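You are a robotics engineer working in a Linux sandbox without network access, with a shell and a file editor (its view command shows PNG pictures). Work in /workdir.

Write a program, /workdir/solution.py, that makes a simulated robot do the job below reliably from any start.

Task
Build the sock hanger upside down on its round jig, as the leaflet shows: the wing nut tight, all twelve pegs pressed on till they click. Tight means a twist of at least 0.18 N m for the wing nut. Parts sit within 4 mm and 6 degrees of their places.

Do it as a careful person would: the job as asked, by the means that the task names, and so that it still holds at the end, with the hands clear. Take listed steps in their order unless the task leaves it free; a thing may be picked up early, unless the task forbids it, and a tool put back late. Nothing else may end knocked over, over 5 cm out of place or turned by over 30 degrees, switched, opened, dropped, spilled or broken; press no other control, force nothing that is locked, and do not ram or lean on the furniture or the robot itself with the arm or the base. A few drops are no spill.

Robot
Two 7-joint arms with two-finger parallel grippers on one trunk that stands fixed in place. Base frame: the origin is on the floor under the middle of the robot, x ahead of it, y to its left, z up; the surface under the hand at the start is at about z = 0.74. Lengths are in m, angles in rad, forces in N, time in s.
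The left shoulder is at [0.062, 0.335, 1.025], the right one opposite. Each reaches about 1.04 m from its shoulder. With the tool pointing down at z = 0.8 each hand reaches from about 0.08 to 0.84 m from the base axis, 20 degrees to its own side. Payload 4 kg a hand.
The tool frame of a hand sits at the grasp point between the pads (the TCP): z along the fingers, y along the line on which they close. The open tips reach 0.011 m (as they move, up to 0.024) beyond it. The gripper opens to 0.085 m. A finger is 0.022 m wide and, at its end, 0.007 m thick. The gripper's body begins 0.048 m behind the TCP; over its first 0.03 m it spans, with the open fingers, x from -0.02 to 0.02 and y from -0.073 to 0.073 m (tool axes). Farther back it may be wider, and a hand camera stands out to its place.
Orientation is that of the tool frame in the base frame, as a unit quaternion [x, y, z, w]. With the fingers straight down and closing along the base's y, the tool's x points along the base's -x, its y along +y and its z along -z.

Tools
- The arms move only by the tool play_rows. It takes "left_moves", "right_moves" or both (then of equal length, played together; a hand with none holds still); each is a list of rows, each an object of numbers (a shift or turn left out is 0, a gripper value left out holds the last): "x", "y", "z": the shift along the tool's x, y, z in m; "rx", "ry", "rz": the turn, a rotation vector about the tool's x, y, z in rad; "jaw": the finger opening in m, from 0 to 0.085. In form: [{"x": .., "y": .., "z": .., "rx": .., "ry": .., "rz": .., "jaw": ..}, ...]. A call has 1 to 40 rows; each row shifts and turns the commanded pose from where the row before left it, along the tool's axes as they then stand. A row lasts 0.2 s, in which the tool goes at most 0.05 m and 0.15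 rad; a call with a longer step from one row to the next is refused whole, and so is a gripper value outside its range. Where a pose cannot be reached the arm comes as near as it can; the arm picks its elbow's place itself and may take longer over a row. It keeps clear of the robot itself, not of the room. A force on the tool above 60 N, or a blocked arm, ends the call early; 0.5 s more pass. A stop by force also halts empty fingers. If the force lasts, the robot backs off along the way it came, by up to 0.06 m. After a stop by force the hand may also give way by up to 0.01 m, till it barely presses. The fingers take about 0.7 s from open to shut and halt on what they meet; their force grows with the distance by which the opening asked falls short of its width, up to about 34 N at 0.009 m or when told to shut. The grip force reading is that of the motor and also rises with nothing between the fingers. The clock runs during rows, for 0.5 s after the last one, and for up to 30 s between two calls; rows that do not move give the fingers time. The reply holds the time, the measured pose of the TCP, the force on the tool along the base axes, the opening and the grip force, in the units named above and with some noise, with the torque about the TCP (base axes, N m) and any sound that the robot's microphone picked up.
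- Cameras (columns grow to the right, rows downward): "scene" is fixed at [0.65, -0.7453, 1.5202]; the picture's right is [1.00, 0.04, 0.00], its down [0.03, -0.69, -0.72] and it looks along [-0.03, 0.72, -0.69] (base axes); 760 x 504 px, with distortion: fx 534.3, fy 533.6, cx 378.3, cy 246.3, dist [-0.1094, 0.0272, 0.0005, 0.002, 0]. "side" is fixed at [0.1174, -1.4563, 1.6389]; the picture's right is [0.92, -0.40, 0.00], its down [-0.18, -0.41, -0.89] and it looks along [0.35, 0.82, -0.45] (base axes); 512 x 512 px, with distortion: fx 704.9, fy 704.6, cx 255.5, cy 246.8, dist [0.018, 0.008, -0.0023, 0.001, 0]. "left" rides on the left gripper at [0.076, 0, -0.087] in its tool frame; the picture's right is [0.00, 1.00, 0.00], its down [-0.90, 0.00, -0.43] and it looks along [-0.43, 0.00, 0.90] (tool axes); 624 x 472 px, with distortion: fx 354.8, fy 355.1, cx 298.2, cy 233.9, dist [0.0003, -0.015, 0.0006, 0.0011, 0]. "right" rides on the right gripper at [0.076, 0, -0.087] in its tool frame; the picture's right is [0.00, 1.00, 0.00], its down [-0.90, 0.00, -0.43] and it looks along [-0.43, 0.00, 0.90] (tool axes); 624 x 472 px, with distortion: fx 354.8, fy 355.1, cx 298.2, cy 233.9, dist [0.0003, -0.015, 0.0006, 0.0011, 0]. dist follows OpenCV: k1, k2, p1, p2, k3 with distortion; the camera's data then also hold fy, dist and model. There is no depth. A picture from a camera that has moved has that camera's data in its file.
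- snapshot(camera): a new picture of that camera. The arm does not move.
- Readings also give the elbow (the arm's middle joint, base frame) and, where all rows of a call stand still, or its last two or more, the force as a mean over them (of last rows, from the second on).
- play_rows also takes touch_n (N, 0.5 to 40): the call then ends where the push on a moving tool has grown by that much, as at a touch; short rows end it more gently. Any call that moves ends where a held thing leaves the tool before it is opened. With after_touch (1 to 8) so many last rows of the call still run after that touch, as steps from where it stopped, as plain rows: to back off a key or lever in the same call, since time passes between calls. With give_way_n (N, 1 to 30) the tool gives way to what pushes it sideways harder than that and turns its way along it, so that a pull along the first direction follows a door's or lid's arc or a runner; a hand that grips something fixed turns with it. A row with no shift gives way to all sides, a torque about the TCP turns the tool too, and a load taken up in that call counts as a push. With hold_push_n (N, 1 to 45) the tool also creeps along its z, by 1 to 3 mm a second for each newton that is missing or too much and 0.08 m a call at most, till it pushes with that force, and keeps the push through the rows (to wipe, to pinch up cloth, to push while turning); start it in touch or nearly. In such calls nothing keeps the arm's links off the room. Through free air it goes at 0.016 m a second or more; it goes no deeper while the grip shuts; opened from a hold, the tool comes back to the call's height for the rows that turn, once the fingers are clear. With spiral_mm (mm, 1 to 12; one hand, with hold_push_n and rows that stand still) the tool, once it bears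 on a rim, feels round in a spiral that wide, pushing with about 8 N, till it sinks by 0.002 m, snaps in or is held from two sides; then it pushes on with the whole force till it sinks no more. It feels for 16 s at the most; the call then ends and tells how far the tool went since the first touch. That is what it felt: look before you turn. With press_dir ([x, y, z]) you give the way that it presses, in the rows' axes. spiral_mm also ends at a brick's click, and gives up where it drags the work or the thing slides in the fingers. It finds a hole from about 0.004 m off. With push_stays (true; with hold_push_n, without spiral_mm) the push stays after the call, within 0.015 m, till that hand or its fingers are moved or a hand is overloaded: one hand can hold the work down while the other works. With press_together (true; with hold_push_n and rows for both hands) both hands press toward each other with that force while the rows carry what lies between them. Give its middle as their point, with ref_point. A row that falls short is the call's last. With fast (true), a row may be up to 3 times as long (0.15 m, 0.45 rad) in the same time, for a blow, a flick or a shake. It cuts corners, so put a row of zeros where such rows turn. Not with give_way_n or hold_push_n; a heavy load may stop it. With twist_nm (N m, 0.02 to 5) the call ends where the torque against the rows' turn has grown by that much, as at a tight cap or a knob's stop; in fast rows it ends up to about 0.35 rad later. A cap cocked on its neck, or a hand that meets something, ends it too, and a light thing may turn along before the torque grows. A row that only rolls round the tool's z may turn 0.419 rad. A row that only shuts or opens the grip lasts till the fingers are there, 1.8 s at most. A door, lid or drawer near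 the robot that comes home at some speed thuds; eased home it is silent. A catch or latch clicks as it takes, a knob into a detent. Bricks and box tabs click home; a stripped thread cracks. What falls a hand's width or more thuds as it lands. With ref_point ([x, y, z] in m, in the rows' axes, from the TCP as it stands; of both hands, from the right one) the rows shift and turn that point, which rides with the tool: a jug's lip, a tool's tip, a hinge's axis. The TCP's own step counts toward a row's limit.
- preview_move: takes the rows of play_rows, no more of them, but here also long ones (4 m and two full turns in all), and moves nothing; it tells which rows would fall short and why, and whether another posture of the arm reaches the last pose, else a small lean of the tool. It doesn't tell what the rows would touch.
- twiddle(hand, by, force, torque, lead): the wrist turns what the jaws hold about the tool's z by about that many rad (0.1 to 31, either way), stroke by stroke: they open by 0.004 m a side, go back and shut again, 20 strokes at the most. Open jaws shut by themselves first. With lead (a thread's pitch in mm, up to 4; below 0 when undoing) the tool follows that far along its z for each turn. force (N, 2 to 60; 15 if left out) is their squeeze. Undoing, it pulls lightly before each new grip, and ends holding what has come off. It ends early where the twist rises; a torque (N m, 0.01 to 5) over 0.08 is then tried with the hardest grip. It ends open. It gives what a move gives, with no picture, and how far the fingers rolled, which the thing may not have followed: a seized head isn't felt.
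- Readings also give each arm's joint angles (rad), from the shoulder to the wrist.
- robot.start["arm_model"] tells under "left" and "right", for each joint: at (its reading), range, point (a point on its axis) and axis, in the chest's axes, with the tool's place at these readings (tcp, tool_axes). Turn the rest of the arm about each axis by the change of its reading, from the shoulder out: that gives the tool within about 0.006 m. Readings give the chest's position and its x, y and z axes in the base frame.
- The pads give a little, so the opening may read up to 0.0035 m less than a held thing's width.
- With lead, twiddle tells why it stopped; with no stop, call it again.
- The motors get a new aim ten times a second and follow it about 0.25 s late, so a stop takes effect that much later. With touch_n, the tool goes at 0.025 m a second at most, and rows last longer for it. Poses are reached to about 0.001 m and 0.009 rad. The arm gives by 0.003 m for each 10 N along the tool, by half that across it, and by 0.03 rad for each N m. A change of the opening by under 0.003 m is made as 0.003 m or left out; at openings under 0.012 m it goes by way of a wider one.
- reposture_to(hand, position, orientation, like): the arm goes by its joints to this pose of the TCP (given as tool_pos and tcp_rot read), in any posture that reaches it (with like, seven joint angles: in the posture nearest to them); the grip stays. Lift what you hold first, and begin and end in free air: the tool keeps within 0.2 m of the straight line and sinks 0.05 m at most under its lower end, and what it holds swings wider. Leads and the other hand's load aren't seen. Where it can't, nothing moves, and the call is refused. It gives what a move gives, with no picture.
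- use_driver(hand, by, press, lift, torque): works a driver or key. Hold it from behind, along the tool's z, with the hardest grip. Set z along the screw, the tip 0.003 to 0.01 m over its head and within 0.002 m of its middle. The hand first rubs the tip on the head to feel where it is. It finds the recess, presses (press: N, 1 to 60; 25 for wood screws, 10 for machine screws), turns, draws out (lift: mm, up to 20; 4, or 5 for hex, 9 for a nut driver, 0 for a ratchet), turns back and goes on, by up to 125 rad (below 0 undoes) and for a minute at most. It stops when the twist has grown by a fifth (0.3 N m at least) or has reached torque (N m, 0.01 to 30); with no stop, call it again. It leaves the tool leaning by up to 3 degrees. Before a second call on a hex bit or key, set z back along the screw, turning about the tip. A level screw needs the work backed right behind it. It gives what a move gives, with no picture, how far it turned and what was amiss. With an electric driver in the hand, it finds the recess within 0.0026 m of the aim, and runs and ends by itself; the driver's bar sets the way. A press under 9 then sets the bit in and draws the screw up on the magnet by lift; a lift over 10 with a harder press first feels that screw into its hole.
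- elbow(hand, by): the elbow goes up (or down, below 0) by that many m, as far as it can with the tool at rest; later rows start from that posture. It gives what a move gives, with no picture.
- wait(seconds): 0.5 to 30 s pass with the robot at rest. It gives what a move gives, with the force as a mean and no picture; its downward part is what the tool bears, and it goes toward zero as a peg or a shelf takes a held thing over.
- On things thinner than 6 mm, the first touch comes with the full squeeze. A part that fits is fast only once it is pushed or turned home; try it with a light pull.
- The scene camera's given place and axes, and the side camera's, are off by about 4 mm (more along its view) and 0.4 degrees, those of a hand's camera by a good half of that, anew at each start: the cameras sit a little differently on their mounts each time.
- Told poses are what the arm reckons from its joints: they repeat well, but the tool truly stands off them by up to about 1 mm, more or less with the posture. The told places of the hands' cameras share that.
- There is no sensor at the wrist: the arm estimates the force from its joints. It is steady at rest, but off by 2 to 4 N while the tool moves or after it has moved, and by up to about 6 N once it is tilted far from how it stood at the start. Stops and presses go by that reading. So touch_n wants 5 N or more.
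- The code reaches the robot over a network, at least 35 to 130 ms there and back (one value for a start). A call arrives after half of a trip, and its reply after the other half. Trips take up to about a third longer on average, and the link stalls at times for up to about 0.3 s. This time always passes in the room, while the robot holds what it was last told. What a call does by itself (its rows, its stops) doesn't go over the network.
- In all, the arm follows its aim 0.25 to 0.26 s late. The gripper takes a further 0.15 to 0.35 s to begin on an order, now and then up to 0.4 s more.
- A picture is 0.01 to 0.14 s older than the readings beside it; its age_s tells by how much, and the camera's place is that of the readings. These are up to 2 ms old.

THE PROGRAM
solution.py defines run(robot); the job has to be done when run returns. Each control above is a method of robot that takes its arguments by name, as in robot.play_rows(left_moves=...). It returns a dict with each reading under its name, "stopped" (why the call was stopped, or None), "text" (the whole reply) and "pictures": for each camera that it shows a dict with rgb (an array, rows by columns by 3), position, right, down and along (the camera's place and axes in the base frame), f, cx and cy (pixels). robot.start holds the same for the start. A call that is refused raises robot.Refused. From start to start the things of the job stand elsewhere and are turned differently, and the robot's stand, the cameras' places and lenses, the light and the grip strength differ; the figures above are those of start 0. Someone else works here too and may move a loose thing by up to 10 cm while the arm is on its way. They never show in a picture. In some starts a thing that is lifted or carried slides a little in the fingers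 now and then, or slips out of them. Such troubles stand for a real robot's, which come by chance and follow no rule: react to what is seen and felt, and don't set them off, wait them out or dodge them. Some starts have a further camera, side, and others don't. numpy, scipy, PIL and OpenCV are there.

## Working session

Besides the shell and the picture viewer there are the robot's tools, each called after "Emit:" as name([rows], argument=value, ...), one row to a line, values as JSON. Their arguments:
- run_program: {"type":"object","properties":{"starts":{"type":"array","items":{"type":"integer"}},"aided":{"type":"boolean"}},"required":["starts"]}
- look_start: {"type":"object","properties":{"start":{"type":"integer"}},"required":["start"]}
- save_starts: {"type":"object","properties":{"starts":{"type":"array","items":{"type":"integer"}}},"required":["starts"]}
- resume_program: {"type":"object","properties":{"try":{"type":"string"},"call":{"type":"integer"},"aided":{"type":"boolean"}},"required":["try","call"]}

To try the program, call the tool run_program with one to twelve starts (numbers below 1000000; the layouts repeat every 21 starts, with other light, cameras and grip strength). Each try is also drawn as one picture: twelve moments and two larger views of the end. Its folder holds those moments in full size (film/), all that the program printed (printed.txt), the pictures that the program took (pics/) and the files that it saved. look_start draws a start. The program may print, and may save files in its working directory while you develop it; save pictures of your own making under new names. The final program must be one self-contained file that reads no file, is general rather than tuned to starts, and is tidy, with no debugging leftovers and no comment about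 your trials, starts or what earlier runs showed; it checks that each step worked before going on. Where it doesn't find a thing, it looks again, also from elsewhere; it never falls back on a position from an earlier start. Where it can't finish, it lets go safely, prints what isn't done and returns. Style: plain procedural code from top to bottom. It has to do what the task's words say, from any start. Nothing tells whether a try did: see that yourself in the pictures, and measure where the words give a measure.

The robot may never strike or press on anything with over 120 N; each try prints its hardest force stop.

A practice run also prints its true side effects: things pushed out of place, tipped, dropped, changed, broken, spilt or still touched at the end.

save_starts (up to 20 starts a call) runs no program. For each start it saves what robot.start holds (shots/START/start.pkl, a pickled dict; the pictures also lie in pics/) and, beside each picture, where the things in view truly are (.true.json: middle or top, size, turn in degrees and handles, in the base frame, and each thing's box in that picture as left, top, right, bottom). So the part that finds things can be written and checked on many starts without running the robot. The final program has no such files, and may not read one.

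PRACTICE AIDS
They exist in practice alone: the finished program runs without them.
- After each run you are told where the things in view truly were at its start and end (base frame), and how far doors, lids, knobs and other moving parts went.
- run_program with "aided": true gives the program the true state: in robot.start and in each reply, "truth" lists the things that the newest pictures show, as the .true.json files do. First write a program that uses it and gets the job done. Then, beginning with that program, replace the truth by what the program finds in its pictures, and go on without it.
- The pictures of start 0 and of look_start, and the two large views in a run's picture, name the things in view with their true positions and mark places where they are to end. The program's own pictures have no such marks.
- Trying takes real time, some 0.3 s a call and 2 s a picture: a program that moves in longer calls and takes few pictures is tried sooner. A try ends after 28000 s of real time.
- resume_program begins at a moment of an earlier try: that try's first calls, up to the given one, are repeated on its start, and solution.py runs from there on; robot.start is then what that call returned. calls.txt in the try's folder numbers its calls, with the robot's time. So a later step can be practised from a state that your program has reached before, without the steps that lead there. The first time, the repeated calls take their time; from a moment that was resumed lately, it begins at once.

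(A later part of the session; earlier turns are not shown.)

```bash
cd /workdir && cat src/d_motion.py src/e_find.py src/f_plan.py
```

```text
# ---------------------------------------------------------------- moving a hand

DOWNWARD = np.diag([-1.0, 1.0, -1.0, 1.0])
WRIST = (0, 0, -0.3095)
EASY_REACH, FULL_REACH = 0.724, 0.7315


class Stuck(Exception):
    """The job cannot go on."""


def hand_pose(position, yaw, pitch=0.0):
    """Fingers down, the camera looking along yaw; a positive pitch leans the wrist to the camera's side."""
    return frame(position, (0, 0, yaw)) @ frame(rotvec=(0, -pitch, 0)) @ DOWNWARD


def split(pose):
    """A tool pose as six numbers that blend well: position, lean about x and y, and yaw."""
    lean = unit(np.cross(UP, -pose[:3, 2])) * np.arccos(np.clip(-pose[2, 2], -1, 1))
    return np.r_[pose[:3, 3], lean[:2], azimuth((frame(rotvec=-lean) @ pose @ DOWNWARD)[:3, 0])]


def join(numbers):
    return frame(numbers[:3], (*numbers[3:5], 0)) @ spin(numbers[5]) @ DOWNWARD


def blend(start, goal, turn=None, step=0.04):
    """Poses from start to goal, a row apart; turn is the change of yaw, the short way if left out."""
    first, last = split(start), split(goal)
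    last[5] = nearest_turn(last[5], first[5] + (turn or 0))
    change = last - first
    count = int(max(length(change[:3]) / step, (length(change[3:5]) + abs(change[5])) / 0.14)) + 1
    return [join(first + change * k / count) for k in range(1, count + 1)]


def stretch(hand, pose):
    return length(apply(pose, WRIST) - hand["shoulder"])


def bearing(hand, pose):
    return azimuth(apply(pose, WRIST) - hand["shoulder"])


def within_reach(hand, pose):
    """The pose, drawn level toward the shoulder as far as the arm needs."""
    out = apply(pose, WRIST) - hand["shoulder"]
    spare = np.sqrt(max(FULL_REACH ** 2 - out[2] ** 2, 0.04)) - length(out[:2])
    return frame(min(spare, 0) * level_way(azimuth(out))) @ pose


def take_readings(job, reply):
    for name in ("left", "right"):
        job[name].update(pose=frame(reply[name + "_tool_pos"], Rotation.from_quat(reply[name + "_tcp_rot"]).as_rotvec()),
                         opening=reply[name + "_opening"], roll=reply[name + "_joint angles"][6],
                         force=np.array(reply[name + "_force"]))
    job["heard"] += "".join(line for line in reply.get("text", "").splitlines() if line.startswith("heard"))
    return reply


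def play(job, hand, rows, **options):
    for start in range(0, len(rows), 40):
        reply = take_readings(job, job["robot"].play_rows(**{hand["name"] + "_moves": rows[start:start + 40]}, **options))
        if reply["stopped"]:
            break
    return reply


def rows_through(start, poses, step=0.045):
    rows = []
    for goal in poses:
        for pose in blend(start, goal, step=step):
            change = inv(start) @ pose
            rows.append(dict(zip(("x", "y", "z", "rx", "ry", "rz"), np.r_[change[:3, 3], rotvec_of(change)].tolist())))
            start = pose
    return rows


def move(job, hand, *poses, jaw=None, step=0.045, **options):
    """Takes the tool through the poses and lets it come to rest."""
    rows = rows_through(hand["pose"], poses, step) + [{"x": 0.0}] * 2
    if jaw is not None:
        rows[0]["jaw"] = jaw
    return play(job, hand, rows, **options)


def set_jaw(job, hand, opening):
    return play(job, hand, [{"jaw": opening}])


def wound_yaw(hand):
    """The tool's yaw, with whole turns counted as the last joint is wound."""
    return nearest_turn(split(hand["pose"])[5], bearing(hand, hand["pose"]) + np.pi + hand["roll sense"] * hand["roll"])


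def roll(job, hand, angle, step=0.4, **options):
    """Turns the tool about its own axis, clockwise as seen from above."""
    count = int(abs(angle) / step) + 1
    return play(job, hand, [{"rz": angle / count}] * count + [{"x": 0.0}], **options)


def carry_lift(job, pose, load):
    """How far the tool has to rise for the fingers and their load to pass over everything."""
    points = [(x, y, 0.025) for x in (-0.012, 0.012) for y in (-0.05, 0.05)]
    if load:
        points = np.r_[points, apply(inv(load["grasp"]), load["part"]["body"]["corners"])]
    return max(0.0, job["ceiling"] - apply(pose, points)[:, 2].min())


def travel(job, hand, goal, jaw=None):
    """Goes up, across and down to the goal, turning the way that the last joint's range allows."""
    start, load = hand["pose"], hand["load"]
    turn = nearest_turn(split(goal)[5], bearing(hand, goal) + np.pi) - wound_yaw(hand)
    start, end = (raised(pose, carry_lift(job, pose, load)) for pose in (start, goal))
    across = [within_reach(hand, raised(pose, carry_lift(job, pose, load))) for pose in [start] + blend(start, end, turn)]
    return move(job, hand, *across, within_reach(hand, goal), jaw=jaw)


def park(job, hand):
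    travel(job, hand, hand_pose(hand["shoulder"] * (1, 1.2, 1) + (0.36, 0, 0.03), np.pi), jaw=OPEN)


def look(job, hand):
    view = make_view(job["robot"].snapshot(camera=hand["name"])["pictures"][hand["name"]], hand)
    hand["pose"] = view["tool"]
    return view


def look_from(job, hand, target, distance, swing=0.0, pitch=-22 * DEG):
    """A picture with the target in the part of the view that the fingers leave free."""
    pose = hand_pose(target, azimuth(hand["shoulder"] - target) + swing, pitch)
    travel(job, hand, pose @ frame(-MOUNT[:3, 3] - distance * np.array([-0.24, 0, 0.97])), jaw=OPEN)
    return look(job, hand)


# ---------------------------------------------------------------- finding things

ON_FLOOR = (3, 3, 0.4, 0.15, 0.15, 5)
AT_BASE = (1.2, 1.2, 0.8, 0.02, 0.02, 0.7)
GOOD_FIT = 0.55


def find_hub(job, hand):
    """Finds the hub, and from it and the open pads how this hand's camera really sits."""
    floor = job["table"] + JIG_HEIGHT
    guesses = [job["hub"][:2, 3]] * 2 if "hub" in job else []
    for x, y in guesses + [(0.68, 0), (0.62, 0.15), (0.62, -0.15), (0.78, 0), (0.55, 0)]:
        places = [job["hub"]] if guesses else likely_places(
            look_from(job, hand, np.array([x, y, floor]), 0.3), HUB_DISC, np.eye(4), floor, [])
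        guesses = guesses[1:]
        if not places:
            continue
        views = [look_from(job, hand, places[0][:3, 3], 0.17, swing * DEG) for swing in (-50, 50)]
        hub, share = max((locate(views[:1], HUB, places[0] @ spin(turn * DEG), (4, 4, 8, 0.2, 0.2, 6), widths=(20, 10, 5, 2))
                          for turn in range(0, 60, 12)), key=best_fit)

        def frames(x):
            return [frame(six[:3] * MM, six[3:] * DEG) for six in x.reshape(-1, 6)]

        def poses_for(x):
            shift, mount, *slack = frames(x)
            return ([view["tool"] @ inv(error @ mount) @ inv(view["tool"]) @ hub @ shift for view, error in zip(views, slack)]
                    + [view["tool"] @ inv(mount) for view in views])

        sights = [(view, HUB, [(view["fingers"], view["tool"], False)]) for view in views] + [(view, PADS, []) for view in views]
        spread = np.r_[3, 3, 3, 0.1, 0.1, 3, 2.5, 2.5, 2.5, 0.3, 0.3, 0.3, [0.3, 0.3, 0.3, 0.1, 0.1, 0.05] * 2]
        x, shares = fit(sights, poses_for, spread, (28, 18, 10, 5, 3, 2, 2))
        if shares.min() > GOOD_FIT:
            shift, hand["mount error"], *_ = frames(x)
            job["hub"] = hub @ shift
            job["table"] = job["hub"][2, 3] - JIG_HEIGHT
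            job["ceiling"] = job["hub"][2, 3] + BOLT_TOP + 0.008
            return
    raise Stuck("the hub was not found")


def built_bodies(job, besides=None):
    return [(thing["part"]["body"], job["hub"] @ thing["seat"]) for thing in job["built"] if thing is not besides]


def follow_hub(job, views, hidden_by=()):
    """Notes where the hub now stands; it has some play in the jig."""
    others = [*hidden_by] + [(body, pose, False) for body, pose in built_bodies(job)]
    pose, share = max((locate(views, HUB, job["hub"], AT_BASE, others, widths=widths)
                       for widths in ((6, 3, 2, 2), (14, 8, 4, 2, 2))), key=best_fit)
    if share > 0.4:
        job["hub"] = pose


def note_things(job, part, found):
    """Adds finds to the loose things; of two that overlap, the one that fits its picture better stays."""
    for pose, share in sorted(found, key=best_fit, reverse=True):
        middle = apply(pose, part["middle"])
        in_zone = middle[0] > 0.42 and length(middle[:2]) < 1.0
        if share < (0.4 if part is PEG else 0.6) or not in_zone:
            continue
        if any(gap_between(part["body"], pose, body, place) < -2 * MM for body, place in built_bodies(job)):
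            continue
        rivals = [thing for thing in job["loose"] if thing["part"] is part
                  and gap_between(part["body"], pose, part["body"], thing["pose"]) < -MM]
        if all(share > thing["share"] for thing in rivals):
            job["loose"] = [thing for thing in job["loose"] if not any(thing is rival for rival in rivals)]
            job["loose"].append({"part": part, "pose": pose, "share": share})


def survey(job, hand, parts, swing=0.0):
    """Looks the hand's side of the table over afresh for these kinds of part."""
    job["loose"] = [thing for thing in job["loose"] if not any(thing["part"] is part for part in parts)]
    side = np.sign(hand["shoulder"][1])
    for ahead, aside in ((-0.08, 0.28), (0.13, 0.26)):
        target = job["hub"][:3, 3] + (ahead, side * aside, -JIG_HEIGHT)
        view = look_from(job, hand, target, 0.34, swing, -16 * DEG if ahead < 0 else -24 * DEG)
        for part in parts:
            floor = job["table"] + BOARD_HEIGHT * (part is PEG)
            note_things(job, part, search(view, part, np.eye(4), floor, [(JIG, job["hub"])]))
    if not job["board"]:
        job["board"] = [(BOARD_PATCH, thing["pose"]) for thing in job["loose"] if thing["part"] is PEG]


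def look_again(job, hand, thing):
    """Refines a loose thing's pose from where the hand stands. False, and it is forgotten, if it is not there."""
    others = [(JIG, job["hub"], False)]
    others += [(other["part"]["body"], other["pose"], other["part"] is thing["part"])
               for other in job["loose"] if other is not thing]
    thing["pose"], thing["share"] = locate([look(job, hand)], thing["part"], thing["pose"], ON_FLOOR, others)
    if thing["share"] < 0.45:
        forget(job, thing)
    return thing["share"] >= 0.45


def forget(job, thing):
    job["loose"] = [other for other in job["loose"] if other is not thing]


# ---------------------------------------------------------------- choosing grasps

STANDOFF = 0.05


def grasp_at(point, lowest, width, opening, yaw, pitch):
    """A way to hold a part: the pads meet it at this point and end at the height lowest (mm, in the part's frame)."""
    aside = 3.5 * np.clip(pitch / 15, -1, 1) * (point[2] - lowest < 8)
    depth = (point[2] - lowest - (8.5 - abs(aside)) * abs(np.sin(pitch * DEG))) / np.cos(pitch * DEG)
    contact = np.array([aside * MM, 0, tip_length(width) - depth * MM])
    return {"grasp": hand_pose(np.array(point) * MM, yaw * DEG, pitch * DEG) @ frame(-contact),
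            "contact": contact, "width": width, "opening": opening}


def fitting_grasps(part):
    """The grasps by which a part can be put in its place, the best first."""
    if part is ARM:
        return [grasp_at((48, 0, 6), 2, 0.0128, opening, 0, pitch) for opening in (0.032, 0.022) for pitch in (-5, 5, 15, 20)]
    if part is COVER:
        return [grasp_at((0, 0, 5), 1.5, 0.053, 0.072, yaw, pitch) for pitch in (-10, -20, -28) for yaw in range(0, 360, 15)]
    if part is NUT:
        return [grasp_at((0, 0, 10), 1.5, 0.0175, 0.036, yaw, 0) for yaw in (0, 180)]
    return [grasp_at((0, 0, 56), 43, 0.0114, 0.028, yaw, pitch) for pitch in (-15, -25, -32, -38) for yaw in (0, 180)]


def shifting_grasps(part):
    """Further grasps, which only serve to move a part to where it is easier to take."""
    if part is ARM:
        return ([grasp_at((84, 0, 6), 2, 0.0128, 0.028, yaw, pitch) for pitch in (-5, -20) for yaw in (0, 180)]
                + [grasp_at((STUDS[0] / MM, 0, 17), 11.7, 0.0056, 0.022, yaw, pitch)
                   for pitch in (-15, -22, -30, -36) for yaw in range(0, 360, 15)])
    if part is NUT:
        return [grasp_at((0, 0, 10), 1.5, 0.0175, 0.036, yaw, pitch) for pitch in (-15, -25, -35) for yaw in (0, 180)]
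    return []


def is_clear(job, body, poses, besides, margin):
    """Whether the body keeps this far from all that is known, except one loose thing, in each of the poses."""
    things = [(JIG, job["hub"]), (HUB["body"], job["hub"])] + built_bodies(job) + job["board"]
    things += [(thing["part"]["body"], thing["pose"]) for thing in job["loose"] if thing is not besides]
    return all(gap_between(body, pose, other, place, margin) >= margin for pose in poses for other, place in things)


def reaches(job, hand, tool, load, limit):
    return max(stretch(hand, tool), stretch(hand, raised(tool, carry_lift(job, tool, load)))) < limit


def way_out(job, hand, thing, pose, hold, limit, margin=3 * MM):
    """The poses by which the hand lifts a thing that lies at this pose, or None if it cannot take it so."""
    part, tool = thing["part"], pose @ hold["grasp"]
    if not reaches(job, hand, tool, dict(hold, part=part), limit):
        return None
    ready = tool @ frame((0, 0, -STANDOFF))
    way_in = [tool] + blend(tool, ready, step=0.015) + blend(ready, raised(ready, carry_lift(job, ready, None)), step=0.02)
    if not is_clear(job, hand_shape(hold["opening"]), way_in, thing, margin):
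        return None
    outward = unit((tool[:3, 3] - job["hub"][:3, 3]) * (1, 1, 0))
    for slide in (0, 0.02, 0.04, 0.07):
        low = [raised(tool, 3 * MM), frame(slide * outward) @ raised(tool, 3 * MM)]
        high = raised(low[1], carry_lift(job, low[1], dict(hold, part=part)))
        path = blend(*low, step=0.01) + blend(low[1], high, step=0.01)
        if (is_clear(job, part["body"], [step @ inv(hold["grasp"]) for step in path[2:]], thing, 2 * MM if slide else 3 * MM)
                and is_clear(job, hand_shape(hold["width"]), path[::2], thing, 2 * MM)):
            return low + [within_reach(hand, high)]
    return None


def seats_in_reach(job, hand, load, seats, limit):
    return [seat for seat in seats if reaches(job, hand, job["hub"] @ seat @ load["grasp"], load, limit)]


def plan_fitting(job, hand, thing, pose, seats, margin=3 * MM):
    """A grasp by which the thing, lying at this pose, can go straight to one of the seats."""
    part = thing["part"]
    limit = FULL_REACH if part is NUT else EASY_REACH
    for hold in fitting_grasps(part):
        if seats_in_reach(job, hand, dict(hold, part=part), seats, limit) and way_out(job, hand, thing, pose, hold, EASY_REACH, margin):
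            return hold
    return None


def free_spots(job, hand, thing, seats, near):
    """Roomy poses on the table beside the jig, nearest first, from which the thing could go to one of the seats."""
    part, side = thing["part"], np.sign(hand["shoulder"][1])
    middles = [job["hub"][:3, 3] + (x, side * y, -JIG_HEIGHT)
               for x in np.arange(-0.1, 0.15, 0.02) for y in np.arange(0.17, 0.38, 0.025) if np.hypot(x, y) > 0.21]
    for middle in sorted(middles, key=lambda point: length((point - near)[:2])):
        for turn in (0,) if part is COVER else (0, 30, -30, 60, -60, 90, -90, 135, -135, 180):
            spot = frame(middle) @ spin(azimuth(thing["pose"][:3, 0]) + turn * DEG) @ frame(-np.array(part["middle"]) * (1, 1, 0))
            if is_clear(job, part["body"], [spot], thing, 0.015) and plan_fitting(job, hand, thing, spot, seats, 0.01):
                yield spot


def plan_shift(job, hand, thing, seats):
    """A grasp and a free spot by which a thing that is awkwardly placed can be moved."""
    holds = [hold for hold in fitting_grasps(thing["part"]) + shifting_grasps(thing["part"])
             if way_out(job, hand, thing, thing["pose"], hold, EASY_REACH)]
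    handy = np.array([job["hub"][0, 3] + 0.02, hand["shoulder"][1], 0])
    for spot in free_spots(job, hand, thing, seats, handy) if holds else ():
        for hold in holds:
            if way_out(job, hand, thing, spot, hold, EASY_REACH, 0.01):
                return hold, spot
    return None, None
```

```bash
cd /workdir && cat src/g_handle.py src/h_job.py src/z_debug.py build.py
```

```text
# ---------------------------------------------------------------- taking and carrying parts

FIRMLY_HELD = (0.8, 0.4, 0.4, 0.5, 0.4, 0.5)
SLID = (4, 0.3, 4, 0.4, 8, 0.6)
TOUCH = 14


def still_holds(job, hand):
    """Whether the load is still between the fingers; if not, the hand opens and counts as empty."""
    if hand["load"] and abs(hand["opening"] - hand["load"]["width"]) > 3 * MM:
        let_go(job, hand)
    return bool(hand["load"])


def let_go(job, hand):
    set_jaw(job, hand, hand["load"]["opening"])
    hand["load"] = None
    move(job, hand, within_reach(hand, hand["pose"] @ frame((0, 0, -0.03))))


def close_on(job, hand, thing, hold):
    """Looks at the thing from close by, goes down round it and grips it. Gives the way out, or None if it failed."""
    travel(job, hand, thing["pose"] @ hold["grasp"] @ frame((0, 0, -STANDOFF)), jaw=hold["opening"])
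    path = look_again(job, hand, thing) and way_out(job, hand, thing, thing["pose"], hold, FULL_REACH, 2 * MM)
    if not path:
        return None
    forget(job, thing)
    tool = thing["pose"] @ hold["grasp"]
    hand["load"] = dict(hold, part=thing["part"])
    move(job, hand, tool @ frame((0, 0, -0.035)))
    move(job, hand, tool @ frame((0, 0, -0.004)), touch_n=TOUCH)
    if length(hand["pose"][:3, 3] - tool[:3, 3]) > 7 * MM:
        let_go(job, hand)
        return None
    move(job, hand, tool)
    slack = (inv(tool) @ hand["pose"])[:3, 3] * (1, 0, 1)
    hand["load"]["grasp"] = hold["grasp"] @ frame(slack)
    set_jaw(job, hand, 0.0)
    return path if still_holds(job, hand) else None


def shift(job, hand, thing, hold, spot):
    """Moves a thing to a free spot, just above the table where nothing is in the way."""
    path = close_on(job, hand, thing, hold)
    if not path:
        return
    goal = raised(spot @ hold["grasp"], 3 * MM)
    low = blend(path[1], goal, step=0.01)
    if (is_clear(job, thing["part"]["body"], [pose @ inv(hold["grasp"]) for pose in low], thing, 3 * MM)
            and is_clear(job, hand_shape(hold["width"]), low, thing, 3 * MM)):
        move(job, hand, *path[:2], goal, step=0.02)
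    else:
        move(job, hand, *path)
        if still_holds(job, hand):
            travel(job, hand, raised(goal, 0.015))
    if still_holds(job, hand):
        move(job, hand, spot @ hold["grasp"], touch_n=TOUCH)
    if still_holds(job, hand):
        let_go(job, hand)
        job["loose"].append(dict(thing, pose=spot))


def fetch(job, hand, part, choices):
    """Picks up a part of this kind. Each choice lists the like poses of one seat; gives the choice it is held for."""
    surveys = 0
    for _ in range(14):
        things = sorted((thing for thing in job["loose"] if thing["part"] is part),
                        key=lambda thing: length(apply(thing["pose"], part["middle"]) - hand["shoulder"]))
        plans = ((thing, seats, plan_fitting(job, hand, thing, thing["pose"], seats)) for thing in things for seats in choices)
        thing, seats, hold = next((plan for plan in plans if plan[2]), (None, None, None))
        if hold:
            path = close_on(job, hand, thing, hold)
            if path:
                move(job, hand, *path, step=0.025)
                if still_holds(job, hand):
                    return seats
            continue
        plans = ((thing, *plan_shift(job, hand, thing, choices[0])) for thing in things)
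        thing, hold, spot = next((plan for plan in plans if plan[1]), (None, None, None))
        if hold:
            shift(job, hand, thing, hold, spot)
        elif surveys < 3:
            survey(job, hand, [part], (0, 60 * DEG, -60 * DEG)[surveys])
            surveys += 1
        else:
            break
    raise Stuck(f"no further {part['name']} was found where it can be picked up")


def sight(job, hand, base):
    """Measures, in one picture, how the load lies in the fingers and where its base (the hub or an arm) stands."""
    view, load = look(job, hand), hand["load"]
    held, pivot = view["tool"] @ inv(load["grasp"]), view["tool"] @ frame(load["contact"])
    slid, slid_share = locate([view], load["part"], held, SLID, pivot=pivot, widths=(30, 16, 8, 4, 2, 2))
    held, share = locate([view], load["part"], held, FIRMLY_HELD, pivot=pivot, widths=(6, 3, 2, 2))
    if slid_share > share + (0.05 if length((slid - held)[:2, 3]) > MM else 0.15):
        held, share = slid, slid_share
    if share > 0.3:
        load["grasp"] = inv(held) @ view["tool"]
    others = [(load["part"]["body"], held, False)] + [(body, pose, False) for body, pose in built_bodies(job, base)]
    pose, base_share = locate([view], base["part"], job["hub"] @ base["seat"], AT_BASE, others, widths=(6, 3, 2, 2))
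    if base_share > 0.4:
        job["hub"] = pose @ inv(base["seat"])
    return share > 0.3


def line_up(job, hand, seat, base, height):
    """Brings the load to this height straight over its seat. False if it was lost on the way."""
    def goal():
        return raised(job["hub"] @ seat, height) @ hand["load"]["grasp"]

    travel(job, hand, raised(goal(), max(0.01, carry_lift(job, goal(), hand["load"]))))
    for _ in range(2):
        if not still_holds(job, hand):
            return False
        sight(job, hand, base)
        move(job, hand, raised(goal(), hand["pose"][2, 3] - goal()[2, 3]), goal(), step=0.015)
    return still_holds(job, hand)


# ---------------------------------------------------------------- the steps of the leaflet

NUT_SEAT = ARM_HEIGHT + COVER_HEIGHT
THREAD = 7.5 * MM
WING_CLEARANCE = 0.056
TWIST = 0.35
ON_BOLT = (1.5, 1.5, 1.5, 0.3, 0.3, 10)
THE_HUB = {"part": HUB, "seat": np.eye(4)}


def off_seat(job, hand, seat):
    """How the load stands off its seat: the shift of its origin in the base frame, and the angle."""
    held, wanted = hand["pose"] @ inv(hand["load"]["grasp"]), job["hub"] @ seat
    return held[:3, 3] - wanted[:3, 3], length(rotvec_of(inv(wanted) @ held))


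def clicked(job):
    return "snap" in job["heard"] or "click" in job["heard"]


def lower_into(job, hand, seat, height):
    """Lowers the load over a pin or the bolt till it rests in its seat, and lets go there."""
    for _ in range(4):
        if not line_up(job, hand, seat, THE_HUB, height):
            return False
        move(job, hand, raised(job["hub"] @ seat, -MM) @ hand["load"]["grasp"], touch_n=TOUCH)
        if not still_holds(job, hand):
            return False
        sight(job, hand, THE_HUB)
        shift, angle = off_seat(job, hand, seat)
        if shift[2] < 4 * MM and length(shift[:2]) < 2.5 * MM and angle < 6 * DEG:
            part = hand["load"]["part"]
            let_go(job, hand)
            others = [(body, pose, False) for body, pose in built_bodies(job)]
            view = look(job, hand)
            follow_hub(job, [view], [(part["body"], job["hub"] @ seat, False)])
            locate([view], part, job["hub"] @ seat, (1, 1, 1, 0.5, 0.5, 3), others)
            return True
    raise Stuck(f"the {hand['load']['part']['name']} does not go into its seat")


def fit_arms(job, hand):
    survey(job, hand, [ARM])
    choices = [[spin(k * 60 * DEG) @ frame((PIN_RADIUS, 0, 0))] for k in range(6)]
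    choices.sort(key=lambda seats: -length(apply(job["hub"] @ seats[0], ARM["middle"]) - hand["shoulder"]))
    for _ in range(12):
        seats = fetch(job, hand, ARM, choices)
        if lower_into(job, hand, seats[0], ARM_HEIGHT + 4 * MM):
            job["built"].append({"part": ARM, "seat": seats[0]})
            choices = [other for other in choices if other is not seats]
        if not choices:
            return
    raise Stuck("the arms kept getting lost")


def fit_cover(job, hand):
    seats = [frame(ARM_HEIGHT * UP) @ spin(k * 30 * DEG) for k in range(12)]
    fetch(job, hand, COVER, [seats])
    seat = min(seats, key=lambda seat: stretch(hand, job["hub"] @ seat @ hand["load"]["grasp"]))
    if lower_into(job, hand, seat, BOLT_TOP - ARM_HEIGHT + 4 * MM):
        job["built"].append({"part": COVER, "seat": seat})


def tighten(job, hand, idle):
    """Turns on in small steps till the twist, read at rest, stays well above the one asked for."""
    twists = [idle]
    while min(twists[-2:]) < idle + TWIST and len(twists) < 12:
        twists.append(play(job, hand, [{"rz": 0.1}] + [{"x": 0.0}] * 4)[hand["name"] + "_moment"][2])
    return min(twists[-2:]) >= idle + TWIST


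def screw_down(job, hand, nut, hold):
    """Turns the nut half a turn at a time till it is tight. False if it is not on the bolt.

    Each stroke turns about a point halfway back to where the hub stood, so that the hub does not wander in the jig.
    """
    home = job["hub"][:3, 3].copy()
    start_yaw = bearing(hand, hand_pose(home, 0)) + 1.5 * np.pi
    idle_twists, tight = [], False
    for _ in range(30):
        set_jaw(job, hand, WING_CLEARANCE)
        view = look(job, hand)
        nut, share = max((locate([view], NUT, nut @ spin(turn * DEG), ON_BOLT) for turn in (0, -25, 25)), key=best_fit)
        height = nut[2, 3] - home[2] - NUT_SEAT
        if share < 0.4 or length(nut[:2, 3] - home[:2]) > 7 * MM:
            return False
        job["hub"] = frame((nut[:3, 3] - job["hub"][:3, 3]) * (1, 1, 0)) @ job["hub"]
        if tight and height > 2 * MM:
            raise Stuck("the wing nut jams above the cover")
        if tight:
            return True
        yaw = nearest_turn(azimuth(nut[:3, 0]), start_yaw, np.pi)
        roll(job, hand, wound_yaw(hand) - yaw)
        move(job, hand, hand_pose((job["hub"][:3, 3] + home) / 2 + (NUT_SEAT + height + hold["grasp"][2, 3]) * UP, yaw))
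        set_jaw(job, hand, 0.0)
        push = {"hold_push_n": 5} if height > THREAD - 1.5 * MM else {}
        reply = roll(job, hand, yaw - start_yaw + np.pi, twist_nm=0.35, **push)
        if reply["stopped"]:
            tight = tighten(job, hand, np.median(idle_twists or [0.1]))
        else:
            idle_twists.append(reply[hand["name"] + "_moment"][2])
        nut = frame(nut[:3, 3], (0, 0, wound_yaw(hand)))
    raise Stuck("the wing nut does not run down its thread")


def fit_nut(job, hand):
    seats = [frame((NUT_SEAT + THREAD) * UP) @ spin(k * 15 * DEG) for k in range(24)]
    for _ in range(5):
        fetch(job, hand, NUT, [seats])
        hold = hand["load"]
        wanted = level_way(bearing(hand, hand_pose(job["hub"][:3, 3], 0)) + 1.5 * np.pi)
        seat = max(seats, key=lambda seat: -(job["hub"] @ seat @ hold["grasp"])[:3, 0] @ wanted)
        if lower_into(job, hand, seat, BOLT_TOP - seat[2, 3] + 4 * MM) and screw_down(job, hand, job["hub"] @ seat, hold):
            job["built"].append({"part": NUT, "seat": frame(NUT_SEAT * UP)})
            return
    raise Stuck("the wing nut kept getting lost")


def measure_arms(job, hand):
    """Notes how each clamped arm really lies on the hub."""
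    views = [look_from(job, hand, job["hub"][:3, 3], 0.26, swing * DEG) for swing in (-60, 60)]
    follow_hub(job, views)
    for arm in job["built"][:6]:
        others = [(body, pose, False) for body, pose in built_bodies(job, arm)]
        place = job["hub"] @ arm["seat"]
        pose, share = max((locate(views, ARM, place @ spin(turn * DEG), (0.6, 0.6, 0.5, 0.2, 0.3, 2), others, place)
                           for turn in (0, -2.5, 2.5)), key=best_fit)
        arm["seat"] = inv(job["hub"]) @ pose


def press_on(job, hand, seat, arm):
    """Presses the held peg straight down on its stud till it clicks, and lets go. False if it was lost."""
    for _ in range(4):
        if not line_up(job, hand, seat, arm, STUD_TOP - ARM_HEIGHT + 4 * MM):
            return False
        aim, idle, job["heard"] = hand["pose"], hand["force"][2], ""
        for depth in [0.014] + [0.005] * 14:
            goal = raised(aim, -depth)
            stopped = play(job, hand, rows_through(aim, [goal], 0.004) + [{"x": 0.0}] * 2)["stopped"]
            aim = hand["pose"] if stopped else goal
            on_rim = off_seat(job, hand, seat)[0][2] > 6.5 * MM
            if stopped or clicked(job) or hand["force"][2] - idle > (20 if on_rim else 48):
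                break
        play(job, hand, rows_through(aim, [hand["pose"]], 0.01) + [{"x": 0.0}] * 2)
        if clicked(job):
            let_go(job, hand)
            return True
    raise Stuck("a peg does not click on its stud")


def fit_pegs(job, hand, stud):
    job["ceiling"] = job["hub"][2, 3] + ARM_HEIGHT + PEG_HEIGHT + 0.008
    choices = [[arm["seat"] @ frame((stud, 0, ARM_HEIGHT)) @ spin(turn) for turn in (0, np.pi)] for arm in job["built"][:6]]
    choices.sort(key=lambda seats: -length((job["hub"] @ seats[0])[:3, 3] - hand["shoulder"]))
    for _ in range(12):
        seats = fetch(job, hand, PEG, choices)
        seat = min(seats, key=lambda seat: stretch(hand, job["hub"] @ seat @ hand["load"]["grasp"]))
        arm = max(job["built"][:6], key=lambda arm: arm["seat"][:3, 0] @ seat[:3, 3])
        if press_on(job, hand, seat, arm):
            job["built"].append({"part": PEG, "seat": seat})
            choices = [other for other in choices if other is not seats]
        if not choices:
            return
    raise Stuck("the pegs kept getting lost")


def new_job(robot):
    job = {"robot": robot, "table": 0.74, "ceiling": 0.9, "loose": [], "built": [], "board": [], "heard": ""}
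    for name in ("left", "right"):
        model = robot.start["arm_model"][name]
        job[name] = {"name": name, "load": None, "mount error": np.eye(4),
                     "shoulder": np.array(robot.start["chest position"]) + np.array(model["point"][0]) * (1, 1, 0),
                     "roll sense": -np.sign(np.dot(model["axis"][6], model["tool_axes"][2]))}
    take_readings(job, robot.start)
    return job


def run(robot):
    job = new_job(robot)
    left, right = job["left"], job["right"]
    park(job, left)
    find_hub(job, right)
    park(job, right)
    find_hub(job, left)
    fit_arms(job, left)
    park(job, left)
    survey(job, right, [PEG, COVER, NUT])
    fit_cover(job, right)
    fit_nut(job, right)
    measure_arms(job, right)
    for stud in STUDS:
        fit_pegs(job, right, stud)
    park(job, right)


# ================================================================ debug only
import pickle, sys, io, time as _time, traceback, base64
np.set_printoptions(precision=1, suppress=True, linewidth=200)
_LOG = open('log.txt', 'w'); _T = {'views': [], 'fits': [], 'calls': 0, 'depth': 0}
def log(*a): print('%4d' % _T['calls'], *a, file=_LOG, flush=True)
def p6(T): return np.r_[T[:3, 3] / MM, Rotation.from_matrix(T[:3, :3]).as_euler('ZYX') / DEG]
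def t6(T): return p6(T @ DOWNWARD) * [1, 1, 1, 1, -1, 1]
_CONST = {k: v for k, v in list(globals().items()) if isinstance(v, dict) and k.isupper() and not k.startswith('_')}
_CONST.update({k + '.body': v['body'] for k, v in list(_CONST.items()) if 'body' in v})
class _P(pickle.Pickler):
    def persistent_id(self, o):
        if isinstance(o, _Proxy): return 'robot'
        if isinstance(o, dict):
            for k, v in _CONST.items():
                if v is o: return k
def _load(f, robot=None):
    class U(pickle.Unpickler):
        def persistent_load(self, k): return robot if k == 'robot' else _CONST[k]
    return U(f).load()
class _Proxy:
    def __init__(s, r): s._r = r; s.start = r.start; s.Refused = r.Refused
    def __getattr__(s, n):
        f = getattr(s._r, n)
        def g(**k):
            _T['calls'] += 1; r = f(**k); _T['last'] = r
            if n not in ('snapshot', 'preview_move'):
                hs = [h for h in ('left', 'right') if h + '_moves' in k or k.get('hand') == h] or ['right']; h = hs[0]
                known = ('time', 'chest', 'left_', 'right_', 'stopped')
                extra = [l for l in r['text'].split('\n') if not l.startswith(known) and 'joints allow' not in l]
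                T = frame(r[h + '_tool_pos'], Rotation.from_quat(r[h + '_tcp_rot']).as_rotvec())
                log('   ', n[:4], h[0], len(k.get(h + '_moves', [])), t6(T), 'F', r[h + '_force'], 'Mz', r[h + '_moment'][2], 'w %.1f' % (r[h + '_opening'] / MM), 'j7', r[h + '_joint angles'][6],
                    't', r['time'], {a: b for a, b in k.items() if 'moves' not in a} or '', r['stopped'] or '', extra or '')
            return r
        return g
_make_view = make_view
def make_view(picture, hand):
    v = _make_view(picture, hand); v['id'] = len(_T['views'])
    _T['views'].append((dict(picture), hand['mount error'], hand['opening'], _T['calls'])); return v
_locate = locate
def locate(views, part, pose, spread, others=(), pivot=None, **k):
    out, share = _locate(views, part, pose, spread, others, pivot, **k)
    if not _T['depth']:
        _T['fits'].append(dict(views=[v['id'] for v in views], part=part, pose=pose, spread=spread, others=others, pivot=pivot, k=k, out=out, share=share))
        ref = pivot if pivot is not None else frame(pose[:3, 3])
        log('  fit#%d v%d' % (len(_T['fits']) - 1, views[0]['id']), part['name'], 'held' if pivot is not None else '', p6(out), 'd', p6(inv(ref) @ out @ inv(pose) @ ref), 'share %.2f' % share)
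    return out, share
def _wrap(name, quiet=False, after=None):
    if name not in globals(): return
    f = globals()[name]
    def g(*a, **k):
        if not quiet: log('>', name, *[x.get('name') or x.get('part', {}).get('name', '') for x in a if isinstance(x, dict) and 'robot' not in x])
        _T['depth'] += quiet
        try: r = f(*a, **k)
        finally: _T['depth'] -= quiet
        if after: after(r, *a)
        return r
    globals()[name] = g
def _save(job, tag):
    _P(open('job_%04d_%s.pkl' % (_T['calls'], tag), 'wb')).dump(job)
def _loose(job): return [(t['part']['name'][0], *np.round(p6(t['pose'])[[0, 1, 3]]).astype(int).tolist(), round(float(t['share']), 2)) for t in job['loose']]
_wrap('search', True)
_wrap('find_hub', True, lambda r, job, hand: (log('hub', p6(job['hub']), 'mount', p6(hand['mount error'])), _save(job, 'hub')))
_wrap('survey', False, lambda r, job, *a: log('loose', _loose(job)))
_wrap('fetch', False, lambda r, job, *a: _save(job, 'fetch'))
for _n in ('close_on', 'shift', 'line_up', 'let_go', 'drag', 'press_on', 'stand_up'): _wrap(_n)
for _n in ('fit_arms', 'fit_cover', 'fit_nut', 'measure_arms', 'fit_pegs'): _wrap(_n, False, lambda r, job, *a, n=_n: _save(job, n))
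_run = run
def _finish():
    _P(open('trace.pkl', 'wb')).dump({'views': _T['views'], 'fits': _T['fits']})
def _resume(robot, blob, calls):
    job = _load(io.BytesIO(base64.b64decode(blob)), robot); _T['calls'] = calls
    job.setdefault('heard', '')
    if 'left_tool_pos' in robot.start: take_readings(job, robot.start)
    return job
def run(robot):
    try: (_body if '_body' in globals() else _run)(_Proxy(robot))
    except Exception: log(traceback.format_exc()); print(traceback.format_exc()[-600:])
    finally: _finish()
"""build.py [final] | [job.pkl body.py]"""
import sys,glob,base64,re
src=''.join(open(f).read() for f in sorted(glob.glob('/workdir/src/[a-y]_*.py')))
a=sys.argv[1:]
if a!=['final']:
    src+=open('/workdir/src/z_debug.py').read()
    if a:
        f=glob.glob(a[0])[0]; n=int(re.search(r'job_(\d+)',f).group(1)); print('resume at call',n)
        body=''.join('    '+l for l in open(a[1]))
        src+=f"\ndef _body(robot):\n    job=_resume(robot,{base64.b64encode(open(f,'rb').read())!r},{n}); left,right=job['left'],job['right']\n{body}\n"
open('/workdir/solution.py','w').write(src)
compile(src,'solution.py','exec')
```

```bash
cd /workdir && python build.py && ls runs | tail -3 && cat off.py ov.py
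```

```text
016_start0
017_start0
018_start0
import sys,glob,pickle,time,json
import numpy as np
np.set_printoptions(precision=2,suppress=True,linewidth=170)
for f in sorted(glob.glob('/workdir/src/[a-y]_*.py')): exec(compile(open(f).read(),f,'exec'))
from tools_view import shots,sheet,load
def overlay(view,items,s=2,pad=20,size=None,whole=False):
    L=[visible_edges(view,p,pose,[(view['fingers'],view['tool'],False)]*(p is not PADS)+list(o))['where'] for p,pose,o in items]
    raw=view['raw']; P=np.concatenate(L+[np.zeros((0,2))])
    if whole or not len(P): x0,y0,x1,y1=0,0,raw.shape[1],raw.shape[0]
    else: x0,y0=np.maximum(P.min(0)-pad,0).astype(int); x1,y1=np.minimum(P.max(0)+pad,raw.shape[1::-1]).astype(int)
    if size: s=size/max(x1-x0,y1-y0)
    im=cv2.resize(raw[y0:y1,x0:x1],None,fx=s,fy=s,interpolation=cv2.INTER_CUBIC)
    for pts,col in zip(L,[(0,255,0),(255,0,255),(0,255,255),(255,255,0)]*20):
        for p in pts: cv2.circle(im,tuple(np.round(((p-[x0,y0]+0.5)*s-0.5)*16).astype(int)),13,col,-1,cv2.LINE_AA,4)
    return im
def mkv(c,err=np.eye(4)):
    v=make_view(c,{'mount error':err,'opening':c['w']}); v['raw']=c['rgb']; return v
def p6(T): return np.r_[T[:3,3]/MM,Rotation.from_matrix(T[:3,:3]).as_euler('ZYX')/DEG]
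_CONST={k:v for k,v in list(globals().items()) if isinstance(v,dict) and k.isupper()}
_CONST.update({k+'.body':v['body'] for k,v in list(_CONST.items()) if 'body' in v})
def unp(f):
    class U(pickle.Unpickler):
        def persistent_load(self,k): return None if k=='robot' else _CONST.get(k)
    return U(open(f,'rb')).load()
def trace(run): return unp(glob.glob(f'/workdir/runs/{run}*/trace.pkl')[0])
def tview(T,i):
    c,err,w,_=T['views'][i]; v=make_view(c,{'mount error':err,'opening':w}); v['raw']=c['rgb']; return v
# ov.py run size id... ; id = fit numbers joined by + ; vN = whole view
exec(open('/workdir/off.py').read())
T=trace(sys.argv[1]); size=int(sys.argv[2]); ims=[]
for a in sys.argv[3:]:
    if a[0]=='v': ims.append(overlay(tview(T,int(a[1:])),[],size=size,whole=True)); continue
    F=[T['fits'][int(i)] for i in a.split('+')]
    ims.append(overlay(tview(T,F[0]['views'][0]),[(f['part'],f['out'],f['others']) for f in F],size=size))
sheet(ims,min(len(ims),max(1,1900//size)),'/workdir/tmp/a.png')
```

Emit:
run_program(starts=[0,1])

```text
start 0: the program ran to its end; ended at 1237 s after 549 calls; force stops 0; side effects: none; picture: runs/019_start0/film.png
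truly, at the start (base frame, m): hanger arm middle [0.512, 0.276, 0.75], turned 88.0 degrees; hanger arm middle [0.567, 0.162, 0.75], turned 110.0 degrees; hanger arm middle [0.628, 0.293, 0.75], turned 83.0 degrees; hanger arm middle [0.686, 0.256, 0.75], turned 86.0 degrees; hanger arm middle [0.845, 0.206, 0.75], turned 98.0 degrees; hanger arm middle [0.788, 0.226, 0.75], turned 87.0 degrees; hub cover middle [0.765, -0.194, 0.744], turned -100.0 degrees; hanger peg middle [0.555, -0.218, 0.784], turned -90.0 degrees; hanger peg middle [0.555, -0.266, 0.784], turned -90.0 degrees; hanger peg middle [0.555, -0.314, 0.784], turned -90.0 degrees; hanger peg middle [0.555, -0.362, 0.784], turned -90.0 degrees; hanger peg middle [0.61, -0.218, 0.784], turned -90.0 degrees; hanger peg middle [0.61, -0.266, 0.784], turned -90.0 degrees; hanger peg middle [0.61, -0.314, 0.784], turned -90.0 degrees; hanger peg middle [0.61, -0.362, 0.784], turned -90.0 degrees; hanger peg middle [0.665, -0.218, 0.784], turned -90.0 degrees
truly, at the end (base frame, m): hanger arm middle [0.759, 0.038, 0.833], turned 27.0 degrees; hanger arm middle [0.612, -0.036, 0.833], turned -153.0 degrees; hanger arm middle [0.754, -0.044, 0.833], turned -34.0 degrees; hanger arm middle [0.689, 0.083, 0.833], turned 88.0 degrees; hanger arm middle [0.617, 0.046, 0.833], turned 146.0 degrees; hanger arm middle [0.682, -0.081, 0.833], turned -93.0 degrees; hub cover middle [0.686, 0.001, 0.838], turned -18.0 degrees; hanger peg middle [0.615, 0.047, 0.868], turned -33.0 degrees; hanger peg middle [0.755, -0.045, 0.868], turned 146.0 degrees; hanger peg middle [0.76, 0.039, 0.868], turned 26.0 degrees; hanger peg middle [0.689, 0.085, 0.868], turned 89.0 degrees; hanger peg middle [0.691, 0.138, 0.869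], turned 89.0 degrees; hanger peg middle [0.61, -0.266, 0.784], turned -90.0 degrees; hanger peg middle [0.681, -0.083, 0.868], turned -93.0 degrees; hanger peg middle [0.614, -0.035, 0.869], turned -154.0 degrees; hanger peg middle [0.572, 0.076, 0.868], turned -32.0 degrees
~~~~~~~~~~~~~~~~~~~~~~~~~~~~~~^^^^^^^^^^^^^^^
  File "solution.py", line 1137, in run
    fit_pegs(job, right, stud)
    ~~~~~~~~^^^^^^^^^^^^^^^^^^
  File "solution.py", line 1193, in g
    try: r = f(*a, **k)
             ~^^^^^^^^^
  File "solution.py", line 1101, in fit_pegs
    seats = fetch(job, hand, PEG, choices)
  File "solution.py", line 1193, in g
    try: r = f(*a, **k)
             ~^^^^^^^^^
  File "solution.py", line 912, in fetch
    raise Stuck(f"no further {part['name']} was found where it can be picked up")
<run_path>.Stuck: no further peg was found where it can be picked up

start 1: the program ran to its end; ended at 298 s after 172 calls; force stops 0; side effects: none; picture: runs/019_start1/film.png
truly, at the start (base frame, m): hanger arm middle [0.53, 0.277, 0.75], turned 83.0 degrees; hanger arm middle [0.592, 0.237, 0.75], turned 93.0 degrees; hanger arm middle [0.631, 0.308, 0.75], turned 84.0 degrees; hanger arm middle [0.688, 0.231, 0.75], turned 87.0 degrees; hanger arm middle [0.723, 0.25, 0.75], turned 89.0 degrees; hanger arm middle [0.778, 0.25, 0.75], turned 89.0 degrees; hub cover middle [0.759, -0.192, 0.744], turned -67.0 degrees; hanger peg middle [0.555, -0.218, 0.784], turned -90.0 degrees; hanger peg middle [0.555, -0.266, 0.784], turned -90.0 degrees; hanger peg middle [0.555, -0.314, 0.784], turned -90.0 degrees; hanger peg middle [0.555, -0.362, 0.784], turned -90.0 degrees; hanger peg middle [0.61, -0.218, 0.784], turned -90.0 degrees; hanger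 peg middle [0.61, -0.266, 0.784], turned -90.0 degrees; hanger peg middle [0.61, -0.314, 0.784], turned -90.0 degrees; hanger peg middle [0.61, -0.362, 0.784], turned -90.0 degrees; hanger peg middle [0.665, -0.218, 0.784], turned -90.0 degrees
truly, at the end (base frame, m): hanger arm middle [0.686, -0.084, 0.832], turned -90.0 degrees; hanger arm middle [0.685, 0.081, 0.832], turned 90.0 degrees; hanger arm middle [0.756, -0.043, 0.832], turned -30.0 degrees; hanger arm middle [0.614, -0.042, 0.832], turned -151.0 degrees; hanger arm middle [0.615, 0.039, 0.832], turned 150.0 degrees; hanger arm middle [0.757, 0.039, 0.832], turned 30.0 degrees; hub cover middle [0.686, -0.003, 0.838], turned 23.0 degrees; hanger peg middle [0.555, -0.218, 0.784], turned -90.0 degrees; hanger peg middle [0.555, -0.266, 0.784], turned -90.0 degrees; hanger peg middle [0.555, -0.314, 0.784], turned -90.0 degrees; hanger peg middle [0.555, -0.362, 0.784], turned -90.0 degrees; hanger peg middle [0.61, -0.218, 0.784], turned -90.0 degrees; hanger peg middle [0.61, -0.266, 0.784], turned -90.0 degrees; hanger peg middle [0.61, -0.314, 0.784], turned -90.0 degrees; hanger peg middle [0.61, -0.362, 0.784], turned -90.0 degrees; hanger peg middle [0.665, -0.218, 0.784], turned -90.0 degrees
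~~~~~~~~~~~~~^^^^^^^^^^^^^^^
  File "solution.py", line 1134, in run
    fit_nut(job, right)
    ~~~~~~~^^^^^^^^^^^^
  File "solution.py", line 1193, in g
    try: r = f(*a, **k)
             ~^^^^^^^^^
  File "solution.py", line 1054, in fit_nut
    fetch(job, hand, NUT, [seats])
    ~~~~~^^^^^^^^^^^^^^^^^^^^^^^^^
  File "solution.py", line 1193, in g
    try: r = f(*a, **k)
             ~^^^^^^^^^
  File "solution.py", line 912, in fetch
    raise Stuck(f"no further {part['name']} was found where it can be picked up")
<run_path>.Stuck: no further wing nut was found where it can be picked up
```

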